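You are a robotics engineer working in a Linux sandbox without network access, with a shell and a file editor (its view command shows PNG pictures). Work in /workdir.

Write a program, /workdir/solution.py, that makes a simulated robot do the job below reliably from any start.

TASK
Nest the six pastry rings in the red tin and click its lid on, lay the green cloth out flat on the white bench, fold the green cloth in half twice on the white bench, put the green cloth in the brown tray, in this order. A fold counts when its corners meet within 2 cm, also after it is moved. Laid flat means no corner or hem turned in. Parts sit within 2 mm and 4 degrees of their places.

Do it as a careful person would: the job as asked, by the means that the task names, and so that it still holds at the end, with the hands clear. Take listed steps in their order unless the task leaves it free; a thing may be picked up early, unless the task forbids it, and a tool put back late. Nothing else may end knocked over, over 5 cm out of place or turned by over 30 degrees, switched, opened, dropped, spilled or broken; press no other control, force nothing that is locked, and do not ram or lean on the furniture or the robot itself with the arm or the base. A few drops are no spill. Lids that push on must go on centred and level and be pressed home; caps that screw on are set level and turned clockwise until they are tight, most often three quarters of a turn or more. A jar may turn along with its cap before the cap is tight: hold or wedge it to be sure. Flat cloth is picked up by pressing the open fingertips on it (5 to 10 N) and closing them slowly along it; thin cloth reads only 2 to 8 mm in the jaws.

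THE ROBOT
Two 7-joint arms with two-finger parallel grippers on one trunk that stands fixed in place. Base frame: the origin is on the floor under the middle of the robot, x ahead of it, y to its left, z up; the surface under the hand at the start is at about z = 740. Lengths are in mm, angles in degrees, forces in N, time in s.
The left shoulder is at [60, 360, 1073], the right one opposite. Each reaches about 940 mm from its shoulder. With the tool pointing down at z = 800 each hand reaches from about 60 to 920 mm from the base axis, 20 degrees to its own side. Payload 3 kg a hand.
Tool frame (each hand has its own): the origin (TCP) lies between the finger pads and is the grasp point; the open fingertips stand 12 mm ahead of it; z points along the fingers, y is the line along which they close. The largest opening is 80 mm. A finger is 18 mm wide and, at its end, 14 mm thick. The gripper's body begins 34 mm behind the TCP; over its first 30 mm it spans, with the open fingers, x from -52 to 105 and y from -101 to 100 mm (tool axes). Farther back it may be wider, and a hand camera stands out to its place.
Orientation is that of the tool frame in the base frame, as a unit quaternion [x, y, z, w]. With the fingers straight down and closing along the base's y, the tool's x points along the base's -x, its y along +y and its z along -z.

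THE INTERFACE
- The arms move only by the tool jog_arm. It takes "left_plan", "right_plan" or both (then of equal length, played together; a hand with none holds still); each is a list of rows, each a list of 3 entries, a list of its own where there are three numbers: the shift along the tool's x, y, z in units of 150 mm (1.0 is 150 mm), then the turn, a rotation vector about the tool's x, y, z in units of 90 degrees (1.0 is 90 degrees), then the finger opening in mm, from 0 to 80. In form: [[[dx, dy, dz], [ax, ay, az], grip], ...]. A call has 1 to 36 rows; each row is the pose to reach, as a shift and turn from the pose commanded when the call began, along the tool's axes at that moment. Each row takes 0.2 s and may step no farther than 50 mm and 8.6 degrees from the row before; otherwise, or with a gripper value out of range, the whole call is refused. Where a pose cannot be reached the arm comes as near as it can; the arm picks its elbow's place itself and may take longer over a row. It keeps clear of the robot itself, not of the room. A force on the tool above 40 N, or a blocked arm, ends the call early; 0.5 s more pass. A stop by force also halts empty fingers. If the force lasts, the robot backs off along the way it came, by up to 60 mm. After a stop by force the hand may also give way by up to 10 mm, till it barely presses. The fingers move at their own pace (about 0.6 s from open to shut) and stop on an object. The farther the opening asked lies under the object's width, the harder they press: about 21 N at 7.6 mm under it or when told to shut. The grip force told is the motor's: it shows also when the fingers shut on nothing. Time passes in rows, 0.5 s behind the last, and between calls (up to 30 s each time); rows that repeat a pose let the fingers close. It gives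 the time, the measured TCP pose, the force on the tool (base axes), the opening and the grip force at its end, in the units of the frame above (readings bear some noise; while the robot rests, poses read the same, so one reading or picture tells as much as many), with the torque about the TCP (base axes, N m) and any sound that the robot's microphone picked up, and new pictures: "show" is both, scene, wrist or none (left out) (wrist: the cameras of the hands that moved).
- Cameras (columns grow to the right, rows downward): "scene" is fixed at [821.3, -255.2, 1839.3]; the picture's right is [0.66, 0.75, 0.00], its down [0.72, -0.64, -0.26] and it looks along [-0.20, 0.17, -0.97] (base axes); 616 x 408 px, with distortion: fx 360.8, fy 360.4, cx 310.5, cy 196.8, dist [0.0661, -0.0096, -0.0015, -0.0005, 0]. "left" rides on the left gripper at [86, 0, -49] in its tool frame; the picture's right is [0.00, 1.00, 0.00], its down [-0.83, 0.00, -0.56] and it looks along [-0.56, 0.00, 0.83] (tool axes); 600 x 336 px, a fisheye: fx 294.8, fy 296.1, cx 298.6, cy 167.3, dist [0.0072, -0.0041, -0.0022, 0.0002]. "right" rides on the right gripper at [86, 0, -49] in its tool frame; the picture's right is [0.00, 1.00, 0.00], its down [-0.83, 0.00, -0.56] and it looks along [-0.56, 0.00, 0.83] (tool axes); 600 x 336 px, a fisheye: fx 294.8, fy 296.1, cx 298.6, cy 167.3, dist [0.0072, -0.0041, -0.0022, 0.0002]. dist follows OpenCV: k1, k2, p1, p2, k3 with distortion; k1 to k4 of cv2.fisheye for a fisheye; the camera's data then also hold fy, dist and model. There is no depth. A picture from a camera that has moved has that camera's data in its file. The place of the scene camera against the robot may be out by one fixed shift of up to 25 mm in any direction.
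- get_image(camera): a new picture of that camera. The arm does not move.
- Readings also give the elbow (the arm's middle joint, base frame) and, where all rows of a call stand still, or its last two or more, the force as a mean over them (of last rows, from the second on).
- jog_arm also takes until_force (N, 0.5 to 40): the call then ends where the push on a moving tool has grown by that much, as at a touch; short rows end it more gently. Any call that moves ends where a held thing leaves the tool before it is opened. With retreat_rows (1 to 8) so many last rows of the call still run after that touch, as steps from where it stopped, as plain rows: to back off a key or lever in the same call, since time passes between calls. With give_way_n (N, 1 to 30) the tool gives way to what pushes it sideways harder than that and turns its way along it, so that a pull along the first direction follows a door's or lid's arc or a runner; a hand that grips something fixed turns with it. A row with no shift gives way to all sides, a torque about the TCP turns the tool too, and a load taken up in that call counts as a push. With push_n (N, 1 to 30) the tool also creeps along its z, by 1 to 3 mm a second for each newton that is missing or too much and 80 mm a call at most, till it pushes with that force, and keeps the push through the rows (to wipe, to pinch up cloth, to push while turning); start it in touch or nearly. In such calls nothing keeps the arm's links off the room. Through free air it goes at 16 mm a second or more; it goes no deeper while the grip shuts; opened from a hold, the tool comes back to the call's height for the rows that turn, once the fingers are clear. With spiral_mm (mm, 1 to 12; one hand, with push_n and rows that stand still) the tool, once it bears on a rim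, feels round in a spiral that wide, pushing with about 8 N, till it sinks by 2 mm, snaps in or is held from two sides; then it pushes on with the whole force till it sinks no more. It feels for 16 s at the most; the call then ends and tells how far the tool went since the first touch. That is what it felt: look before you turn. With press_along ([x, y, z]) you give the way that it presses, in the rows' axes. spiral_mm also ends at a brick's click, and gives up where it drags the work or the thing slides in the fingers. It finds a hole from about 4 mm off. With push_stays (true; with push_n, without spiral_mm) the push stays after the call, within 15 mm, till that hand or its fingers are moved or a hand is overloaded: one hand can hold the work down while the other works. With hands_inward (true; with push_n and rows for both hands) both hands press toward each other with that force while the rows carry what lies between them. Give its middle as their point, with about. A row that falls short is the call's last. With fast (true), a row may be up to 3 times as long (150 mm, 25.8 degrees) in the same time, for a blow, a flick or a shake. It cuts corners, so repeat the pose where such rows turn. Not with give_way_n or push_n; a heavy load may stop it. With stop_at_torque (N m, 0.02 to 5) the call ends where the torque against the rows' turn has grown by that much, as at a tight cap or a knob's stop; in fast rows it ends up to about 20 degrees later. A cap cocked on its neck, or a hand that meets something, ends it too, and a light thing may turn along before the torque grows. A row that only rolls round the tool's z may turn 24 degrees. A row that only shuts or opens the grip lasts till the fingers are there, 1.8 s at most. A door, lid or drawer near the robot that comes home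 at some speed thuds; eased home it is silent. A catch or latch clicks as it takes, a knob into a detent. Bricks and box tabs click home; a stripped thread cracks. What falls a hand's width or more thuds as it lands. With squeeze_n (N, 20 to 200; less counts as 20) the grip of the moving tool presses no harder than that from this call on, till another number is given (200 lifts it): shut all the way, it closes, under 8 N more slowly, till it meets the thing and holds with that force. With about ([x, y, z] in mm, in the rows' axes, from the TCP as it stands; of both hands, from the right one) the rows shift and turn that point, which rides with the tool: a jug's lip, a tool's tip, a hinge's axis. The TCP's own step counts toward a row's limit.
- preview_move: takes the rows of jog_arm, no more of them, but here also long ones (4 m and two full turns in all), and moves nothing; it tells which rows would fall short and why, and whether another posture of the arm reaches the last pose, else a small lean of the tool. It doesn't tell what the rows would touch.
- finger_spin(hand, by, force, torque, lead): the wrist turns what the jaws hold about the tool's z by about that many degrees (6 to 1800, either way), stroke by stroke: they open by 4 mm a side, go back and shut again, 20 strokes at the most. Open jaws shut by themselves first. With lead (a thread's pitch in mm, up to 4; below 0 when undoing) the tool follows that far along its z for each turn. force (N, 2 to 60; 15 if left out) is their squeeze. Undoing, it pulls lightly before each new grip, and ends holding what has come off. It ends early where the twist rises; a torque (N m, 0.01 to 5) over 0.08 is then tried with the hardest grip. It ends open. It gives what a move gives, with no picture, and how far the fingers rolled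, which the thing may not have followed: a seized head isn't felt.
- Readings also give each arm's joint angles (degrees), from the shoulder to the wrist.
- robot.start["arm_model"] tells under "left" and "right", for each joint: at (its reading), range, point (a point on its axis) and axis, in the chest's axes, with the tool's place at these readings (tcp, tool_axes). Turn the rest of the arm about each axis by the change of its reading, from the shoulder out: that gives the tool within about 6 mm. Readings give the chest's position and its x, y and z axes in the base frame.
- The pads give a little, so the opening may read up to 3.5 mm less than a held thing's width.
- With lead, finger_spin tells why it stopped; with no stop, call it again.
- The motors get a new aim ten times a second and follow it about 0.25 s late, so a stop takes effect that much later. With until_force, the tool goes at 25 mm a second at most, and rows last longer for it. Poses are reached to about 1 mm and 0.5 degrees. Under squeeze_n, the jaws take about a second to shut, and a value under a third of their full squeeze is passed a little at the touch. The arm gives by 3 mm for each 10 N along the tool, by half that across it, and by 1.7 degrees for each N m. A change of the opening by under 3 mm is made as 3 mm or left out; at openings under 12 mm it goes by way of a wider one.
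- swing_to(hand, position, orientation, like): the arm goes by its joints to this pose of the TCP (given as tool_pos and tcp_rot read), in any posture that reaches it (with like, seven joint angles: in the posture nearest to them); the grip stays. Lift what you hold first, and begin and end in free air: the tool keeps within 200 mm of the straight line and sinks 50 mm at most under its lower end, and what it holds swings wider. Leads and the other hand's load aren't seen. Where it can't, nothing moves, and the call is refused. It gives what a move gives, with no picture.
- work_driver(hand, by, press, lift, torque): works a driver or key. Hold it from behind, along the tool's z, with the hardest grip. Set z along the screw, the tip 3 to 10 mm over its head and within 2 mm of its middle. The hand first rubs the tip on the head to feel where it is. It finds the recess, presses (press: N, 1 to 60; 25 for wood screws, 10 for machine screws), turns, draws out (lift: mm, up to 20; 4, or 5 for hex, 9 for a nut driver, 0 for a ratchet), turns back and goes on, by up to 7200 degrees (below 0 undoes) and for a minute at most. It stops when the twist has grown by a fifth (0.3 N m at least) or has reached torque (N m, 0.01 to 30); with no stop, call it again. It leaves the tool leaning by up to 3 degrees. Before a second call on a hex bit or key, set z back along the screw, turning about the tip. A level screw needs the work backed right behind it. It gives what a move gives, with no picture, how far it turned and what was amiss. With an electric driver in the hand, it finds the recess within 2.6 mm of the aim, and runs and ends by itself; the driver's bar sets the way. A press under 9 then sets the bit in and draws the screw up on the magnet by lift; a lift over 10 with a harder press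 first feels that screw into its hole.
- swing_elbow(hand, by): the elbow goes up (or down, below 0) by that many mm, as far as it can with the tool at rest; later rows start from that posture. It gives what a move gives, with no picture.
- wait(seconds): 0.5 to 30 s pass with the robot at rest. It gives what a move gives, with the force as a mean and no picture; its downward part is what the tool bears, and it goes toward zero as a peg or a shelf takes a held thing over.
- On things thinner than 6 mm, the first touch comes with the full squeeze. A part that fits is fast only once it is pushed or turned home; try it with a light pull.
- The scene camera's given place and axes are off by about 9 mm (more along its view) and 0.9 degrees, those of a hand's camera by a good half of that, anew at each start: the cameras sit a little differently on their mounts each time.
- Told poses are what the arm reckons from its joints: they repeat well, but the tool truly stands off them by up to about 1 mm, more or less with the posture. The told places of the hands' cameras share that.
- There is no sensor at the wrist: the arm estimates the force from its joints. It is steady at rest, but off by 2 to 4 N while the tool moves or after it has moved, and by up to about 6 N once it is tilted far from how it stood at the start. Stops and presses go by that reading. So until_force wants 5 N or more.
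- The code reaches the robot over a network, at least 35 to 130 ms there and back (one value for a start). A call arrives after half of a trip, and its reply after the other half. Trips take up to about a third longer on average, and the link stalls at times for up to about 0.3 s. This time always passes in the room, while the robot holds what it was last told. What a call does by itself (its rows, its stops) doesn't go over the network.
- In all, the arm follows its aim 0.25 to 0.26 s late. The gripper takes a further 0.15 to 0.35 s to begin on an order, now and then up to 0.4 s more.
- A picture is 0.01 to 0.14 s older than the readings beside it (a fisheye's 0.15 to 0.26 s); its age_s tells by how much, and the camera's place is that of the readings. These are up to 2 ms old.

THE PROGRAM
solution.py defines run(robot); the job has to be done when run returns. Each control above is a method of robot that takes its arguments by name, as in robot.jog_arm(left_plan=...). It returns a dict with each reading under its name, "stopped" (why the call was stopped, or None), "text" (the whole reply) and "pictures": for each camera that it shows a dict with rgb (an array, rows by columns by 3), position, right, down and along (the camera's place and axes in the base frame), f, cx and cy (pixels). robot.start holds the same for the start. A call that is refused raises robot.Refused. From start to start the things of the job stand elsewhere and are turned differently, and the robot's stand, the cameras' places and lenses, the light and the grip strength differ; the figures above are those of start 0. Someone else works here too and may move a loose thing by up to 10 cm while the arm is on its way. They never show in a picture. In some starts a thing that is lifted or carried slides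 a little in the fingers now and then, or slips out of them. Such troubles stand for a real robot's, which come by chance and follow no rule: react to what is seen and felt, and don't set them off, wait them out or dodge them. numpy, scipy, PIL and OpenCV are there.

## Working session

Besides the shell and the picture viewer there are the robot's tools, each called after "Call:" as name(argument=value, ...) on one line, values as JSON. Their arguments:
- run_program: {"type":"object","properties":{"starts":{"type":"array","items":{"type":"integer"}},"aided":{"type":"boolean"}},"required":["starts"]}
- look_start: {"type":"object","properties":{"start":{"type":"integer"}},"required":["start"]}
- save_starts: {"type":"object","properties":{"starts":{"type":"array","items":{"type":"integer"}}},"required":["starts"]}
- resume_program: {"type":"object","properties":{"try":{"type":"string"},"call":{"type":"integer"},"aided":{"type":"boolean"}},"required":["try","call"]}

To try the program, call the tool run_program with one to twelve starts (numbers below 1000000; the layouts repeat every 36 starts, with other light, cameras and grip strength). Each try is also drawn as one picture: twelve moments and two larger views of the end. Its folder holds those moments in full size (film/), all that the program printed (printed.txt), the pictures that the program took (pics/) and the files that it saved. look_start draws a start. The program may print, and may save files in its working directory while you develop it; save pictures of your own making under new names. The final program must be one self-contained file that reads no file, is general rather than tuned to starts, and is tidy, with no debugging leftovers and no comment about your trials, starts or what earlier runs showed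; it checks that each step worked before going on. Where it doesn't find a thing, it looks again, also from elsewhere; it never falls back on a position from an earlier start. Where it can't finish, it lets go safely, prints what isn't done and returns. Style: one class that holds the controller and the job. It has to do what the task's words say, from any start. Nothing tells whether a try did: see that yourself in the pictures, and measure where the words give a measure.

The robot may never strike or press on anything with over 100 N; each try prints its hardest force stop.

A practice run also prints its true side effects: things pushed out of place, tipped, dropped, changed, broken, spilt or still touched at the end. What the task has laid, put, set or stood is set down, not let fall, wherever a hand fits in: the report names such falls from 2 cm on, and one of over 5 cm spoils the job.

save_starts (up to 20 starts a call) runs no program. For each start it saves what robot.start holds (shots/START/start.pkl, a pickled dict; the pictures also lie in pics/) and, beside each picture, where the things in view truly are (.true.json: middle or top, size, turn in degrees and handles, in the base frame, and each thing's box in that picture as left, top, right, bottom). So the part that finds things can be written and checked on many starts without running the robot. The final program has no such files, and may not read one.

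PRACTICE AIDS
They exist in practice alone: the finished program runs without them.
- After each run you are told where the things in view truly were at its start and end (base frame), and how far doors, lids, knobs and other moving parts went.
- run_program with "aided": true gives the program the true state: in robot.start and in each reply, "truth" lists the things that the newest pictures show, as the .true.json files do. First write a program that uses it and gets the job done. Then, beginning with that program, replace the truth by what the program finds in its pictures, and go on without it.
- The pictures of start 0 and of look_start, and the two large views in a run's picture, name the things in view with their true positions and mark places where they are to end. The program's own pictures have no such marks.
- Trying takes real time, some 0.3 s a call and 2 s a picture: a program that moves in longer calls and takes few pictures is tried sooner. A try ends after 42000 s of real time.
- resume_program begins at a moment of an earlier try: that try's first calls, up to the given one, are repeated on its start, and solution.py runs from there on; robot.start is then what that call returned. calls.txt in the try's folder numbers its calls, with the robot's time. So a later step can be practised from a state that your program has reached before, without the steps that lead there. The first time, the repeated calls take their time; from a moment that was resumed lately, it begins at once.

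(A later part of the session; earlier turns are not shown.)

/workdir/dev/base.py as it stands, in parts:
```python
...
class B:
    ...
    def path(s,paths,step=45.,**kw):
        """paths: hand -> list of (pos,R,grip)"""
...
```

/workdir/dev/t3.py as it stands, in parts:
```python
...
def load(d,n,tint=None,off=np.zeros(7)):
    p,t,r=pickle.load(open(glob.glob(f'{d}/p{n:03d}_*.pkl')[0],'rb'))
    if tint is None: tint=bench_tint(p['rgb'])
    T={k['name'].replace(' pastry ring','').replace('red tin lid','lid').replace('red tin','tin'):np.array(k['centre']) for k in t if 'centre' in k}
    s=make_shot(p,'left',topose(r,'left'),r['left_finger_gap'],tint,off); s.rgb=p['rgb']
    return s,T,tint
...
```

```bash
cd /workdir; cat build.sh dev/dev.py dev/cd.py dev/h0.py dev/m0.py dev/n0.py dev/n1.py src/80_job.py
```

```text
#!/bin/bash
cd /workdir
if [ -n "$1" ]; then cat src/[1-8]*.py dev/dev.py "$@" > solution.py; else cat src/*.py > solution.py; fi
python3 -m py_compile solution.py && date


import pickle, time, traceback
np.set_printoptions(precision=1, suppress=True, linewidth=220)
def log(*a):
    with open('log.txt','a') as f: print(*a,file=f)
def tname(n): return n.replace(' pastry ring','').replace('red tin lid','lid').replace('red tin','tin').replace('green cloth','cloth')
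class Dev(Job):
    n=0
    def __init__(s,robot):
        super().__init__(robot); s.T={}; s.see(robot.start); s.t0=time.time()
    def see(s,r):
        for t in r.get('truth') or []: s.T[tname(t['name'])]=t
    def log(s,*a): log(f"[{s.state['clock']:.0f}s p{s.n}]",*a)
    def jog(s,plans,**o):
        super().jog(plans,**o)
        for l in s.state['text'].split('\n'):
            if not l.startswith(('left_','right_','chest','clock','left joints allow','right joints allow','stops so far','hardest press')) and 'as much as was asked' not in l: s.log('  !',l[:200])
    def shoot(s,hand):
        real=s.robot.get_image; box={}
        class P:
            def get_image(_,camera):
                box['r']=real(camera=camera); return box['r']
        rob=s.robot; s.robot=P()
        try: shot=super().shoot(hand)
        finally: s.robot=rob
        s.n+=1; s.see(box['r']); shot.n=s.n
        pickle.dump((box['r']['pictures'][hand],box['r'].get('truth'),dict(hand=hand,pose=shot.pose,gap=s.gap(hand),tint=s.tint[hand],mount=s.mount[hand])),open(f'p{s.n:03d}_{hand}.pkl','wb'))
        return shot
    def scene(s):
        r=s.robot.get_image(camera='scene'); s.n+=1; s.see(r)
        pickle.dump((r['pictures']['scene'],r.get('truth'),{}),open(f'p{s.n:03d}_scene.pkl','wb'))
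def traced(name,show=lambda s,a,r:''):
    f=getattr(Job,name)
    def g(s,*a,**k):
        try: r=f(s,*a,**k)
        except Failed as e:
            s.log(name,'FAILED',e); raise
        s.log(name,*[x for x in a if isinstance(x,str)],show(s,a,r)); return r
    setattr(Dev,name,g)
def guarded(s,f):
    try: f()
    except Failed as e: s.log('FAILED',e); print('FAILED',e)
    except Exception: s.log(traceback.format_exc()); print(traceback.format_exc().strip().split("\n")[-1][:150])
    s.log('END real',int(time.time()-s.t0))
def own(s):
    c=s.T.get('cloth')
    if not c: return ''
    o=np.array(c['own_corners']); d=np.linalg.norm(o[:,None]-o,axis=2); n=np.sort(d,axis=1)
    return f"own {[[int(round(v)) for v in p] for p in o]} nn {n[:,1].max():.0f} all {d.max():.0f} open {c['lies_open']} top {c['top_z']:.0f}".replace(', ',',')
def mapimg(s,shot,points=None):
    rgb=pickle.load(open(f'p{shot.n:03d}_{shot.hand}.pkl','rb'))[0]['rgb']
    im=map_of(shot,np.ascontiguousarray(rgb[...,::-1]))
    if points is not None:
        for c in find_corners(points): cv2.circle(im,tuple(int(v) for v in to_cells(c.tip)),4,(0,255,255),1)
    for p in (s.T.get('cloth') or {}).get('own_corners',[]): cv2.drawMarker(im,tuple(int(v) for v in to_cells(p)),(0,0,255),cv2.MARKER_CROSS,5,1)
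    cv2.imwrite(f'm{shot.n:03d}.jpg',im[:400,130:650][::-1,::-1])
_shoot=Dev.shoot
def shoot(s,hand):
    s.last=_shoot(s,hand); return s.last
Dev.shoot=shoot
def rs(r): return f"mid {r.middle} ax {r.axis:.0f} L {r.lengths} B {r.breadths} rough {r.rough:.0f} blunt {r.blunt:.0f}"
def see_show(s,a,r):
    r=r[0]
    mapimg(s,s.last,r)
    if r is None: return 'none'
    return f"area {area(r)/1e3:.0f} "+' '.join(f"({c.tip[0]:.0f},{c.tip[1]:.0f} a{c.angle:.0f} b{c.blunt:.0f})" for c in find_corners(r))+'\n      '+rs(fit_rectangle(r))+'\n      '+own(s)
traced('cloth_outline',see_show)
def G(s): return f"gaps {s.gap(LEFT)} {s.gap(RIGHT)}"
def F(s,h): return np.array(s.state[h+'_contact_force'])
_jog=Dev.jog
def jog(s,plans,**o):
    _jog(s,plans,**o)
    if 'push_n' in o and 'press_along' not in o and list(plans.values())[0][-1][2]==0: s.log('pinch',*[f"{x} {s.pose(x)} Fz {F(s,x)[2]:.0f} gap {s.gap(x)}" for x in plans])
Dev.jog=jog
traced('stretch',lambda s,a,r:f"{r:.0f} {G(s)} F {F(s,LEFT)} {F(s,RIGHT)}")
traced('trail',lambda s,a,r:f"{a[1]:.0f} gap {s.gap(a[0])}")
traced('lay',lambda s,a,r:f"{G(s)} {s.pose(LEFT)} {s.pose(RIGHT)}")
traced('slide_tin',lambda s,a,r:f"{s.places['tin']}")
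traced('find_tray',lambda s,a,r:rs(s.tray)+f" true {s.T.get('brown tray',{}).get('centre')}")
traced('make_room',lambda s,a,r:f"work {s.work} near {s.near_edge:.0f} left {s.left_edge:.0f}")
traced('choose_edge',lambda s,a,r:'none' if r[0] is None else f"{r[0].corners[LEFT].tip} {r[0].corners[RIGHT].tip} way {r[0].way} flaw {r[0].flaw:.0f} {'OVER' if r[1] else ''}")
traced('open_corner',lambda s,a,r:f'{a[0].tip} {a[0].size:.0f}')
for _n in ('put_down','lay_by_diagonal','lay_by_edge','take_anywhere','fold_over','stow','slide_tray','spread'): traced(_n)
_seam=seam_contrast
def seam_contrast(shot,start,along):
    r=_seam(shot,start,along); log(f'   seam p{shot.n} {start} {heading(along):.0f} {r:.3f}'); return r
MOUNTS={27:([4.58,-3.06,6.69,.52,-.66,.04,.32],[-2.85,-2.75,8.06,-.21,.23,-.01,.33]),11:([.93,1.96,-12.39,-.07,.4,-.62,.09],[4.05,3.38,.16,-.43,.86,.04,.12])}
def resumed(robot,st=None,mount=None):
    s=Dev(robot); s.scene()
    s.mount={h:np.array(m,float) for h,m in zip(HANDS,mount or MOUNTS[st])}
    for h in HANDS: s.grip[h]=80. if s.gap(h)>12 else 0.
    b=s.T['white bench']['top']; s.near_edge=b[0]-340; s.left_edge=b[1]+610
    t=s.T.get('tin') or s.T['lid']; s.places={'tin':np.r_[t['centre'][:2],BENCH_Z]}; s.places['lid']=s.places['tin']; s.nested=[*RINGS,'lid']
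    c=np.array(s.T['brown tray']['centre'][:2] if 'brown tray' in s.T else s.T['shift tray']['top'][:2]); s.tray_home=(np.array([b[0]-140,b[1]-400.]),0.)
    s.tray=SimpleNamespace(middle=c,axis=0.,corners=c+np.array([[-160,-125],[160,-125],[160,125],[-160,125.]]))
    s.work=np.array([max(s.near_edge+190,600),max(b[1]+30,0)],float); s.tin_home=np.array([s.near_edge+200,b[1]+250.]); s.cloth=np.array(s.T['cloth']['centre'][:2])
    return s
_carry=Job.move_pair
def move_pair(s,*a,**k):
    r=_carry(s,*a,**k)
    if getattr(s,'verbose',0): s.scene(); s.log('  carry',np.array(a[-1][:5]),G(s),own(s))
    return r
Job.move_pair=move_pair
def J(s): return ' '.join(str([int(q) for q in s.state[h+'_joint angles']]).replace(' ','') for h in HANDS)
_init=Dev.__init__
def init(s,robot): _init(s,robot); Dev.me=s; s.stroke=8.; s.peel=12.; s.k1=(29.,54.); s.scoop_pitch=11.
Dev.__init__=init
def rel(s,line):
    o=oc(s); f=direction(line-90); l=direction(line); d=np.linalg.norm(o[:,None]-o,axis=2)
    return f"(v,u,z) {[[round((q-o[0])[:2]@f),round((q-o[0])[:2]@l),round(q[2])] for q in o]} nn {np.sort(d,axis=1)[:,1].max():.0f} all {d.max():.0f}".replace(', ',',')
def side_views(s,xy,yaws,hand=LEFT):
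    s.grip[hand]=80.
    for yaw in yaws:
        p=pose_at(np.array(xy)-25*direction(yaw),795,yaw); s.look_from(hand,p,z=800)
def oc(s): s.scene(); return np.array(s.T['cloth']['own_corners'])
def dbg(s):
    if getattr(s,'verbose',0): s.scene(); s.log('  at',s.pose(LEFT),s.pose(RIGHT),G(s),own(s))
    if getattr(s,'verbose',0)>1 and s.pose(LEFT)[2]<800: s.shoot(LEFT); s.shoot(RIGHT)
Job.dbg=dbg
_pinch=Job.pinch
def pinch(s,poses,ways=None):
    _pinch(s,poses,ways); s.dbg()
Job.pinch=pinch
def spread_rows(s,hand,openings,pitches,now_pitch,fw,pin):
    here=s.pose(hand); g0=max(s.gap(hand),4); out=[]
    for g,p in zip(openings,pitches):
        q=shifted(turned(here,across(fw),p-now_pitch),pin*fw*(max(g,4)-g0)/2)
        r=s.rows(hand,[q])[0]; r[2]=float(g); out.append(r)
    return out

_see=Job.see_cloth
def see_cloth(s,*a,**k):
    if s.state['clock']>getattr(s,'limit',1500): raise RuntimeError('dev time limit')
    return _see(s,*a,**k)
Job.see_cloth=see_cloth
MOUNTS[10]=[[-2.2, -0.43, -7.26, 0.24, -0.1, -0.14, 0.26], [3.31, -0.51, 7.36, 0.13, 0.21, -0.07, 0.35]]
def shake(s,hands,offsets):
    s.jog({h:s.rows(h,[shifted(s.pose(h),np.array(o,float)) for o in offsets]) for h in hands},fast=True)

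_td=Job.touch_down
def touch_down(s,poses):
    _td(s,poses); s.log('touch',*[f"{h} z {s.pose(h)[2]:.1f} Fz {F(s,h)[2]:.0f}" for h in poses])
Job.touch_down=touch_down
def corner_views(s,tag,hand,tip,yaw0,views):
    s.park(OTHER[hand]); s.grip[hand]=80.; ns=[]
    for dy,tilt,z,d in views:
        yaw=yaw0+dy; m=s.bearing(hand,tip)-SIDE[hand]*45; yaw=m+wrap(yaw-m)
        p=pose_at(tip,z,yaw,tilt); p[:2]-=(tool_axes(p)@CAMERA)[:2]+d*direction(yaw)
        if s.slack(hand,p)<5: ns.append(0); continue
        ns.append(s.look_from(hand,p,z=808).n)
    s.go(hand,s.lean(hand,raised(s.pose(hand),860)))
    s.log('VIEWS',tag,hand,ns,tip,round(yaw0))
def stack(s):
    o=oc(s); d=np.linalg.norm(o[:,None]-o,axis=2); r=o[np.argsort(o[:,2])]
    k=[[round(q[0]-r[0,0]),round(q[1]-r[0,1]),round(q[2]-BENCH_Z)] for q in o]
    return f"{k} at {r[0,:2].round()} nn {np.sort(d,axis=1)[:,1].max():.0f} all {d.max():.0f} top {s.T['cloth']['top_z']-BENCH_Z:.0f}".replace(', ',',')
def I(v): return str(np.round(v).astype(int).tolist()).replace(' ','')
def named(s):
    """L,T near (base, top of fold 1); l,t far"""
    o=oc(s); k=s.names; top=s.T['cloth']['top_z']-BENCH_Z
    L,T,l,t=(o[k[n]] for n in 'LTlt'); Z=np.array([0,0,BENCH_Z])
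    d=np.linalg.norm(o[:,None]-o,axis=2)
    if np.linalg.norm(L-l)>200: return f"L{I(L-Z)} T-L{I(T-L)} l{I(l-Z)} t-l{I(t-l)} nn {max(np.linalg.norm(T-L),np.linalg.norm(t-l)):.0f} top {top:.0f}"
    return f"L{I(L-Z)} T{I(T-L)} t{I(t-L)} l{I(l-L)} all {d.max():.0f} top {top:.0f}"
def name_corners(s):
    o=oc(s); k=lambda d:int(np.argmax(o[:,:2]@np.array(d)))
    s.names=dict(L=k([-1,1]),T=k([-1,-1]),l=k([1,1]),t=k([1,-1]))
def mark(s,*a):
    s.log('MARK',*a)
    if getattr(s,'loud',0): print(f"[{s.state['clock']:.0f}]",*a)
def after(name,f):
    g=getattr(Dev,name)
    def h(s,*a,**k):
        r=g(s,*a,**k)
        if s.T: f(s,a,r)
        return r
    setattr(Dev,name,h)
after('spread',lambda s,a,r:(s.scene(),mark(s,'flat',own(s))))
after('iron',lambda s,a,r:len(a[0])==2 and s.log('  ironed',named(s)))
after('stow',lambda s,a,r:mark(s,'stowed',named(s)))
after('make_room',lambda s,a,r:s.log('MOUNT',[np.round(s.mount[h],2).tolist() for h in HANDS]))
_lf=lies_folded
def lies_folded(p,n):
    r=_lf(p,n); log('   lies_folded',n,r,rs(fit_rectangle(p,snap=0))); return r
def whole(s):
    s.do(); s.scene()
    if s.T: mark(s,'end',stack(s)); print('end',stack(s))
def press(s,poses,slide=None,f=10):
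    s.grip.update(dict.fromkeys(poses,0.))
    for h in sorted(poses,key=lambda h:SIDE[h]*s.pose(h)[1]): s.travel(h,raised(poses[h],PRESS_Z+48),z=PRESS_Z+48)
    if slide is None: s.touch_down(poses)
    else:
        s.move({h:[raised(p,PRESS_Z+15)] for h,p in poses.items()},speed=80,dwell=1)
        s.move({h:[shifted(raised(p,PRESS_Z+z),k*slide[h]) for z,k in ((11,.2),(7,.6),(4,1),(-4,1))] for h,p in poses.items()},speed=10,until_force=6)
    s.fingers(list(poses),*[0]*7,push_n=f)
    z=[round(s.pose(h)[2]-PRESS_Z,1) for h in poses]; n=named(s); s.lift_hands(list(poses),45); mark(s,'pressed',*z,n,'\n    ->',named(s))
def crease_poses(s,p,n,forward=8,inside=30):
    line,way=(90.,-1) if n else (180.,1)
    a,b=side_corners(p,line,way),side_corners(p,line,-way); on=unit(sum(b[h]-a[h] for h in HANDS)); line+=wrap(heading(way*on)+90-line)
    f=SimpleNamespace(line=line,onward=on,tilts={LEFT:-8,RIGHT:0 if n==0 else -8})
    return s.hem_poses(f,a,forward,inside),on
def fold1_state(robot):
    s=resumed(robot,27); s.loud=1; s.limit=9999; s.names=dict(T=1,L=2,t=0,l=3); return s
def above(s,poses):
    s.grip.update(dict.fromkeys(poses,0.))
    for h in sorted(poses,key=lambda h:SIDE[h]*s.pose(h)[1]): s.travel(h,raised(poses[h],PRESS_Z+48),z=PRESS_Z+48)
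def profile(s,tag,dx=85):
    o=oc(s); L=o[s.names['L']]; s.grip[LEFT]=80.
    p=pose_at(L[:2]+[dx,8],800,-90,-10); n=s.look_from(LEFT,p,z=815).n
    s.go(LEFT,raised(s.pose(LEFT),820)); mark(s,'PROFILE',tag,n,named(s))
def unset(s,opening,by,inside=22):
    o=oc(s); l=o[s.names['l']]; s.grip[LEFT]=opening
    p=pose_at(l[:2]+[50,-inside],PRESS_Z,-90,-8); s.travel(LEFT,raised(p,PRESS_Z+48),z=PRESS_Z+48); s.touch_down({LEFT:p})
    pins={LEFT:direction(0)}; s.rub({LEFT:opening-by},pins); n=s.shoot(LEFT).n; g=s.gap(LEFT); s.rub({LEFT:opening},pins); s.lift_hands([LEFT],45)
    mark(s,'unset',opening,by,n,g,named(s))
def rec(s,kind,**k):
    """machine-readable record for tuning"""
    o=(s.T.get('cloth') or {}).get('own_corners')
    true={n:np.array(o[i],float) for n,i in s.names.items()} if o else None
    with open('rec.pkl','ab') as f: pickle.dump(dict(kind=kind,t=s.state['clock'],n=s.n,cycle=s.cycle,true=true,poses={h:s.pose(h) for h in HANDS},gaps=[s.gap(h) for h in HANDS],**k),f)
Dev.cycle=0; Dev.number=-1; Dev.names={}
_ft=Dev.fold_twice
def fold_twice(s,points):
    s.cycle+=1
    if s.T: name_corners(s)
    try: return _ft(s,points)
    except Failed as e: mark(s,'REDO',e); raise
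    finally: s.number=-1
Dev.fold_twice=fold_twice
_fo=Dev.fold_over
def fold_over(s,fold,taken,base):
    s.number=fold.number; s.log('plan',fold.number,round(fold.line),round(fold.drawn))
    r=_fo(s,fold,taken,base)
    if s.T: mark(s,f'fold{fold.number+1}',named(s))
    rec(s,'folded',number=fold.number,expected=r,onward=fold.onward); return r
Dev.fold_over=fold_over
_in=Dev.inspect
def inspect(s,points,side,expected=None):
    r=_in(s,points,side,expected); b=breadth_of(r); m=r.mean(axis=0)
    rec(s,'inspect',side=side,expected=expected,mean=m,breadths=b,points=points)
    err=''
    if s.T:
        o=np.array(s.T['cloth']['own_corners']); t=o[[s.names[n] for n in ('LTtl' if side>0 else 'lt')[:len(m)]]]
        err=f"true {breadth_of(t):.0f} xy {breadth_of(t[:,:2]):.0f} err {I(m-t)}"
    mark(s,'inspect',side,len(m),f"est {np.median(b):.0f} P {np.mean(b<20):.2f}",err); return r
Dev.inspect=inspect
after('follow',lambda s,a,r:rec(s,'follow',number=a[0].number,side=a[3]*a[0].way,stacks=r))
after('pinch',lambda s,a,r:s.number>=0 and (s.log('  pinched',named(s)),rec(s,'pinched',number=s.number)))
after('iron',lambda s,a,r:s.number>=0 and rec(s,'ironed',number=s.number))
after('lift_hands',lambda s,a,r:s.number>=0 and a[-1]==50 and (s.log('  released',named(s)),rec(s,'released',number=s.number)))
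def rings_state(s):
    t=s.T.get('tin')
    return ' '.join(f"{n[:2]}{np.linalg.norm(np.array(s.T[n]['centre'][:2])-t['centre'][:2]):.1f}" for n in s.nested if n in s.T) if t else ''
after('fill_tin',lambda s,a,r:(s.scene(),mark(s,'tin',rings_state(s))))
for _n in ('nest_ring','close_tin','find_again','scoop','draw_in'): traced(_n)
def _ft(s,points):
    stacks=[s.inspect(points,side) for side in (1,-1)]
    for number in (0,1):
        s.limit=max(s.limit,s.state['clock']+130)
        expected=s.halve(points,number,*(k.mean(axis=0) for k in stacks))
        points=s.see_cloth(); lies_folded(points,number+1)
        stacks=[s.inspect(points,SIDE[h],t) for h,t in expected.items()]
        if max(np.median(breadth_of(k)) for k in stacks)>(34 if number else 28): raise Failed('apart')
    if s.state['clock']<s.until: raise Failed('more data')
    return points
_ir=Job.iron
def iron(s,poses,way,pitch=1.5):
    if s.number==1:
        s.k=getattr(s,'k',0)+1
        if s.k%2==0 and (s.variant+s.k//2)%2: pitch=3.0
        s.log('  pitch',pitch)
    return _ir(s,poses,way,pitch)
Job.iron=iron
_re=Job.raise_elbow
def raise_elbow(s,h):
    z=s.state[h+'_elbow'][2]; t=s.state['clock']; _re(s,h)
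    if s.state['clock']!=t: s.log('ELBOW',h,z,s.state[h+'_elbow'][2],J(s))
Job.raise_elbow=raise_elbow
def run(robot):
    s=Dev(robot); s.variant=int(robot.start['left_tool_pos'][0]*10)%2; s.until=850; s.limit=1200; guarded(s,lambda:whole(s))

    # ------------------------------------------------------------ the job

    def let_go(self):
        """Sets down whatever the hands hold."""
        for hand in HANDS:
            self.put_aside(hand)
        if self.work is not None:
            self.put_down()

    def do(self):
        """Does the job, puts the tray and the tin back, and prints what is not done."""
        steps = (("nesting the rings and closing the tin", self.fill_tin),
                 ("making room for the cloth", self.make_room),
                 ("folding the cloth and putting it in the tray", self.cloth_to_tray),
                 ("putting the tray back", lambda: self.slide_tray(*self.tray_home)),
                 ("putting the tin back", lambda: self.slide_tin(self.tin_home)))
        for name, step in steps:
            try:
                step()
            except Failed as failure:
                print(f"Not done: {name}, because {failure}.")
                with suppress(Failed):
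                    self.let_go()
                if self.tray_home is None:
                    print("Not done: folding the cloth and putting it in the tray.")
                    break
        for hand in HANDS:
            with suppress(Failed):
                self.park(hand)
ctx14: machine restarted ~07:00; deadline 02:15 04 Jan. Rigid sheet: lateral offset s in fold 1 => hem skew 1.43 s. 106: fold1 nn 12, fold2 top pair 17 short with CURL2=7
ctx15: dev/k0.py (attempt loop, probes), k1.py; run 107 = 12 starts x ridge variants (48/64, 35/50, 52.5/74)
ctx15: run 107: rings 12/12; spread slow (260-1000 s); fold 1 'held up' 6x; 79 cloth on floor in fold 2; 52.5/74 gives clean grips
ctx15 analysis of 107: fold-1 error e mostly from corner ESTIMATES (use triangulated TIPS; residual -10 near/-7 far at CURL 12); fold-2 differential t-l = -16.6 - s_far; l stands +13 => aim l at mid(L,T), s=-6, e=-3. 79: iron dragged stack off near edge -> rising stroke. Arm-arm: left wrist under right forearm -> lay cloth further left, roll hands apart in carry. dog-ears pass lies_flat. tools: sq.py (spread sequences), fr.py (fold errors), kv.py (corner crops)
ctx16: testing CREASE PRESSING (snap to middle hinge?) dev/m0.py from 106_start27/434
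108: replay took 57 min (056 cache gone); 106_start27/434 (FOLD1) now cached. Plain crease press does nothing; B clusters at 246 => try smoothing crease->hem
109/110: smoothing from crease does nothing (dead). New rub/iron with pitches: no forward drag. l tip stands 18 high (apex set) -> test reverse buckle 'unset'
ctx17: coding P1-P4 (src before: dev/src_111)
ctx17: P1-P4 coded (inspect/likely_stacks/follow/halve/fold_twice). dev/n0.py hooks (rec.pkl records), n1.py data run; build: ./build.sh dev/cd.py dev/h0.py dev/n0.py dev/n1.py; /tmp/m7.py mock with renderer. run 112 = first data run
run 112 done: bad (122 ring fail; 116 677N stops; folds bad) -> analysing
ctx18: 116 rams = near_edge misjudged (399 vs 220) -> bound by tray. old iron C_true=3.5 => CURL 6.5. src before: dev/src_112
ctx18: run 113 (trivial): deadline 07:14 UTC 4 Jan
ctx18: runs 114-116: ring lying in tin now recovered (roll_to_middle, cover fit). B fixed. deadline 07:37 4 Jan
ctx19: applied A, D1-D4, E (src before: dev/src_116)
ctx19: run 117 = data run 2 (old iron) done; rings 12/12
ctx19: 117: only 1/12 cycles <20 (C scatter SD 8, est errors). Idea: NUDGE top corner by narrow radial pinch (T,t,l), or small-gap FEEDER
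```

```bash
cd /workdir; cp -r src dev/src_117; grep -n "ELBOW" runs/117_start*/log.txt | cut -c1-200 | head -30; cat dev/ed.py; python3 - <<'E'
import pickle
s=pickle.load(open('shots/0/start.pkl','rb')) if __import__('os').path.exists('shots/0/start.pkl') else None
if s: print(s['arm_model']['right']['range'])
E
grep -n "plan 0" -A14 runs/117_start159/log.txt | cut -c1-220 | head -60
```

```text
runs/117_start159/log.txt:94:[656s p72] ELBOW right 1100.9 1100.9 [-4,-34,-12,152,-8,61,-10] [163,-84,-90,71,-78,92,-120]
runs/117_start173/log.txt:106:[724s p77] ELBOW right 1104.9 1105.9 [-17,-33,0,152,0,60,-17] [163,-83,-92,70,-76,91,-123]
runs/117_start173/log.txt:177:[1003s p90] ELBOW right 1103.1 1171.1 [-20,-33,2,152,1,61,-19] [162,-62,-131,79,-50,60,-92]
runs/117_start173/log.txt:197:[1063s p95] ELBOW right 1103.1 1178.9 [0,41,6,93,-6,45,-129] [163,-60,-131,78,-48,61,-101]
import re
def sub(f,a,b,n=1):
    p='/workdir/src/'+f; s=open(p).read(); assert s.count(a)>=1,(f,a); assert n==0 or s.count(a)==n,(f,a,s.count(a)); open(p,'w').write(s.replace(a,b))
def method(f,name,new):
    p='/workdir/src/'+f; s=open(p).read()
    m=re.search(r'^( *)def '+name+r'\(.*?(?=^\1(?:def |# ---)|^# ---|^class |\Z)',s,re.S|re.M); assert m,(f,name)
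    tail=re.search(r'\n*\Z',m[0])[0]
    open(p,'w').write(s[:m.start()]+(new.strip('\n')+tail if new.strip() else '')+s[m.end():])
[[-164.0, 164.0], [-99.0, 99.0], [-164.0, 164.0], [6.0, 174.0], [-164.0, 164.0], [-33.0, 179.0], [-209.0, 119.0]]
81:[612s p67] plan 0 176 142
82-[630s p69] touch left z 755.3 Fz 0 right z 755.6 Fz 2
83-[635s p69] pinch left [422.  -96.2 754.8  -4.1  -8.   -0.4] Fz 10 gap 2.6 right [ 719.2 -133.1  755.3  176.    -7.7   -0.3] Fz 10 gap 2.6
84-[635s p70]   pinched L[429,300,7] T-L[-33,-420,-6] l[770,265,13] t-l[-30,-419,-12] nn 421 top 31
85-[644s p72]   ! right hand out of reach, approached as far as the arm can: row 10 (row 10: joint 1 at its end (1 is at the shoulder); short by 15.0 mm and 1.0 degrees)
86-[645s p72]   ! right hand out of reach, approached as far as the arm can: row 1 (row 1: joint 1 at its end (1 is at the shoulder); short by 14.0 mm and 1.0 degrees)
87-[646s p72]   ! right hand out of reach, approached as far as the arm can: row 1 (row 1: joint 1 at its end (1 is at the shoulder); short by 14.0 mm and 1.0 degrees)
88-[646s p72]   ! right hand out of reach, approached as far as the arm can: row 1 (row 1: joint 1 at its end (1 is at the shoulder); short by 14.0 mm and 1.0 degrees)
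89-[647s p72]   ! right hand out of reach, approached as far as the arm can: row 1 (row 1: joint 1 at its end (1 is at the shoulder); short by 9.0 mm and 1.0 degrees)
90-[648s p72]   ! right hand out of reach, approached as far as the arm can: row 1 (row 1: joint 1 at its end (1 is at the shoulder); short by 13.0 mm and 1.0 degrees)
91-[648s p72] fold_over FAILED the hands were held up
92-[648s p72] MARK REDO the hands were held up
93-[651s p72] put_down 
94-[656s p72] ELBOW right 1100.9 1100.9 [-4,-34,-12,152,-8,61,-10] [163,-84,-90,71,-78,92,-120]
95-[659s p72]   ! right hand out of reach, approached as far as the arm can: row 12 (row 12: joint 1 at its end (1 is at the shoulder); short by 11.0 mm and 7.0 degrees)
```

```bash
cd /workdir; ls runs/117_start159 | head -20; head -c 600 runs/117_start159/calls.txt; grep -n "plan 0" -A14 runs/117_start173/log.txt | cut -c1-220 | head -60
```

```text
calls.txt
film
film.png
log.txt
m045.jpg
m046.jpg
m047.jpg
m048.jpg
m053.jpg
m054.jpg
m055.jpg
m058.jpg
m059.jpg
m073.jpg
m074.jpg
m075.jpg
m076.jpg
m077.jpg
m078.jpg
m079.jpg
1 2.0 s jog_arm
2 4.1 s jog_arm
3 4.2 s get_image
4 6.8 s jog_arm
5 6.8 s get_image
6 10.0 s jog_arm
7 10.0 s get_image
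8 12.2 s jog_arm
9 12.3 s get_image
10 15.9 s jog_arm
11 15.9 s get_image
12 19.5 s jog_arm
13 19.6 s get_image
14 23.2 s jog_arm
15 23.2 s get_image
16 25.8 s jog_arm
17 25.8 s get_image
18 31.6 s jog_arm
19 34.1 s swing_to
20 38.1 s jog_arm
21 38.1 s get_image
22 40.5 s jog_arm
23 40.5 s get_image
24 45.0 s jog_arm
25 45.0 s get_image
26 51.2 s jog_arm
27 51.2 s get_image
28 54.2 s jog_arm
29 60.6 s jog_arm
30 60.7 s get_image
31 64.3 s jog_arm
32 64.3 s get_image
33 67.7 s93:[678s p72] plan 0 178 157
94-[697s p74] touch left z 755.5 Fz -1 right z 755.3 Fz 1
95-[703s p74] pinch left [415.4 -77.5 755.3  -2.6  -8.   -0.3] Fz 11 gap 2.6 right [716.4 -98.2 754.7 177.2  -7.7   0.2] Fz 11 gap 2.9
96-[703s p75]   pinched L[401,321,5] T-L[-12,-425,2] l[739,288,1] t-l[-1,-413,1] nn 425 top 31
97-[712s p77]   ! right hand out of reach, approached as far as the arm can: row 8 (row 8: joint 1 at its end (1 is at the shoulder); short by 14.0 mm and 1.0 degrees)
98-[713s p77]   ! right hand out of reach, approached as far as the arm can: row 1 (row 1: joint 1 at its end (1 is at the shoulder); short by 13.0 mm and 1.0 degrees)
99-[714s p77]   ! right hand out of reach, approached as far as the arm can: row 1 (row 1: joint 1 at its end (1 is at the shoulder); short by 14.0 mm and 1.0 degrees)
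100-[714s p77]   ! right hand out of reach, approached as far as the arm can: row 1 (row 1: joint 1, 2 at its end (1 is at the shoulder); short by 9.0 mm and 1.0 degrees)
101-[715s p77]   ! right hand out of reach, approached as far as the arm can: row 1 (row 1: joint 1 at its end (1 is at the shoulder); short by 12.0 mm and 1.0 degrees)
102-[716s p77]   ! right hand out of reach, approached as far as the arm can: row 1 (row 1: joint 1 at its end (1 is at the shoulder); short by 13.0 mm and 1.0 degrees)
103-[716s p77] fold_over FAILED the hands were held up
104-[716s p77] MARK REDO the hands were held up
105-[719s p77] put_down 
106-[724s p77] ELBOW right 1104.9 1105.9 [-17,-33,0,152,0,60,-17] [163,-83,-92,70,-76,91,-123]
107-[727s p77]   ! right hand out of reach, approached as far as the arm can: row 11 (row 11: joint 1 at its end (1 is at the shoulder); short by 8.0 mm and 5.0 degrees)
--
223:[1209s p107] plan 0 176 177
224-[1226s p109] touch left z 755.5 Fz 1 right z 755.9 Fz 0
225-[1232s p109] pinch left [452.9 -65.3 755.   -3.9  -7.8  -0.3] Fz 10 gap 3.2 right [754.  -91.2 755.2 175.8  -7.9  -0.1] Fz 10 gap 2.6
226-[1232s p110]   pinched L[458,336,6] T-L[-31,-428,-4] l[787,290,1] t-l[-13,-407,10] nn 429 top 30
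227-[1249s p117]   released L[439,161,8] T-L[-18,-121,9] l[765,105,1] t-l[-1,-109,11] nn 123 top 17
228-[1256s p117] touch left z 756.1 Fz 0 right z 755.7 Fz -1
229-[1268s p118]   ironed L[440,161,7] T-L[-15,-74,1] l[770,102,1] t-l[-6,12,6] nn 76 top 27
230-[1274s p118] touch left z 756.4 Fz 0 right z 756.1 Fz -0
231-[1286s p119]   ironed L[437,161,5] T-L[8,-3,0] l[772,102,1] t-l[4,19,10] nn 22 top 15
232-[1288s p119] fold_over 
233-[1288s p120] MARK fold1 L[437,161,5] T-L[8,-3,0] l[772,102,1] t-l[4,19,10] nn 22 top 15
234-[1297s p121] cloth_outline area 87 (403,-82 a88 b3) (765,-130 a83 b4) (782,120 a98 b4) (439,161 a87 b2)
235-      mid [597.2  17.2] ax -7 L [364.7 345.8] B [250.7 246.1] rough 8 blunt 4
236-      own [[437,161,745],[772,102,741],[776,121,751],[445,158,745]] nn 22 all 341 open 0.5 top 755
237-   lies_folded 1 True mid [597.3  15.1] ax -7 L [359.3 352.5] B [247.9 242.9] rough 6 blunt 8
```

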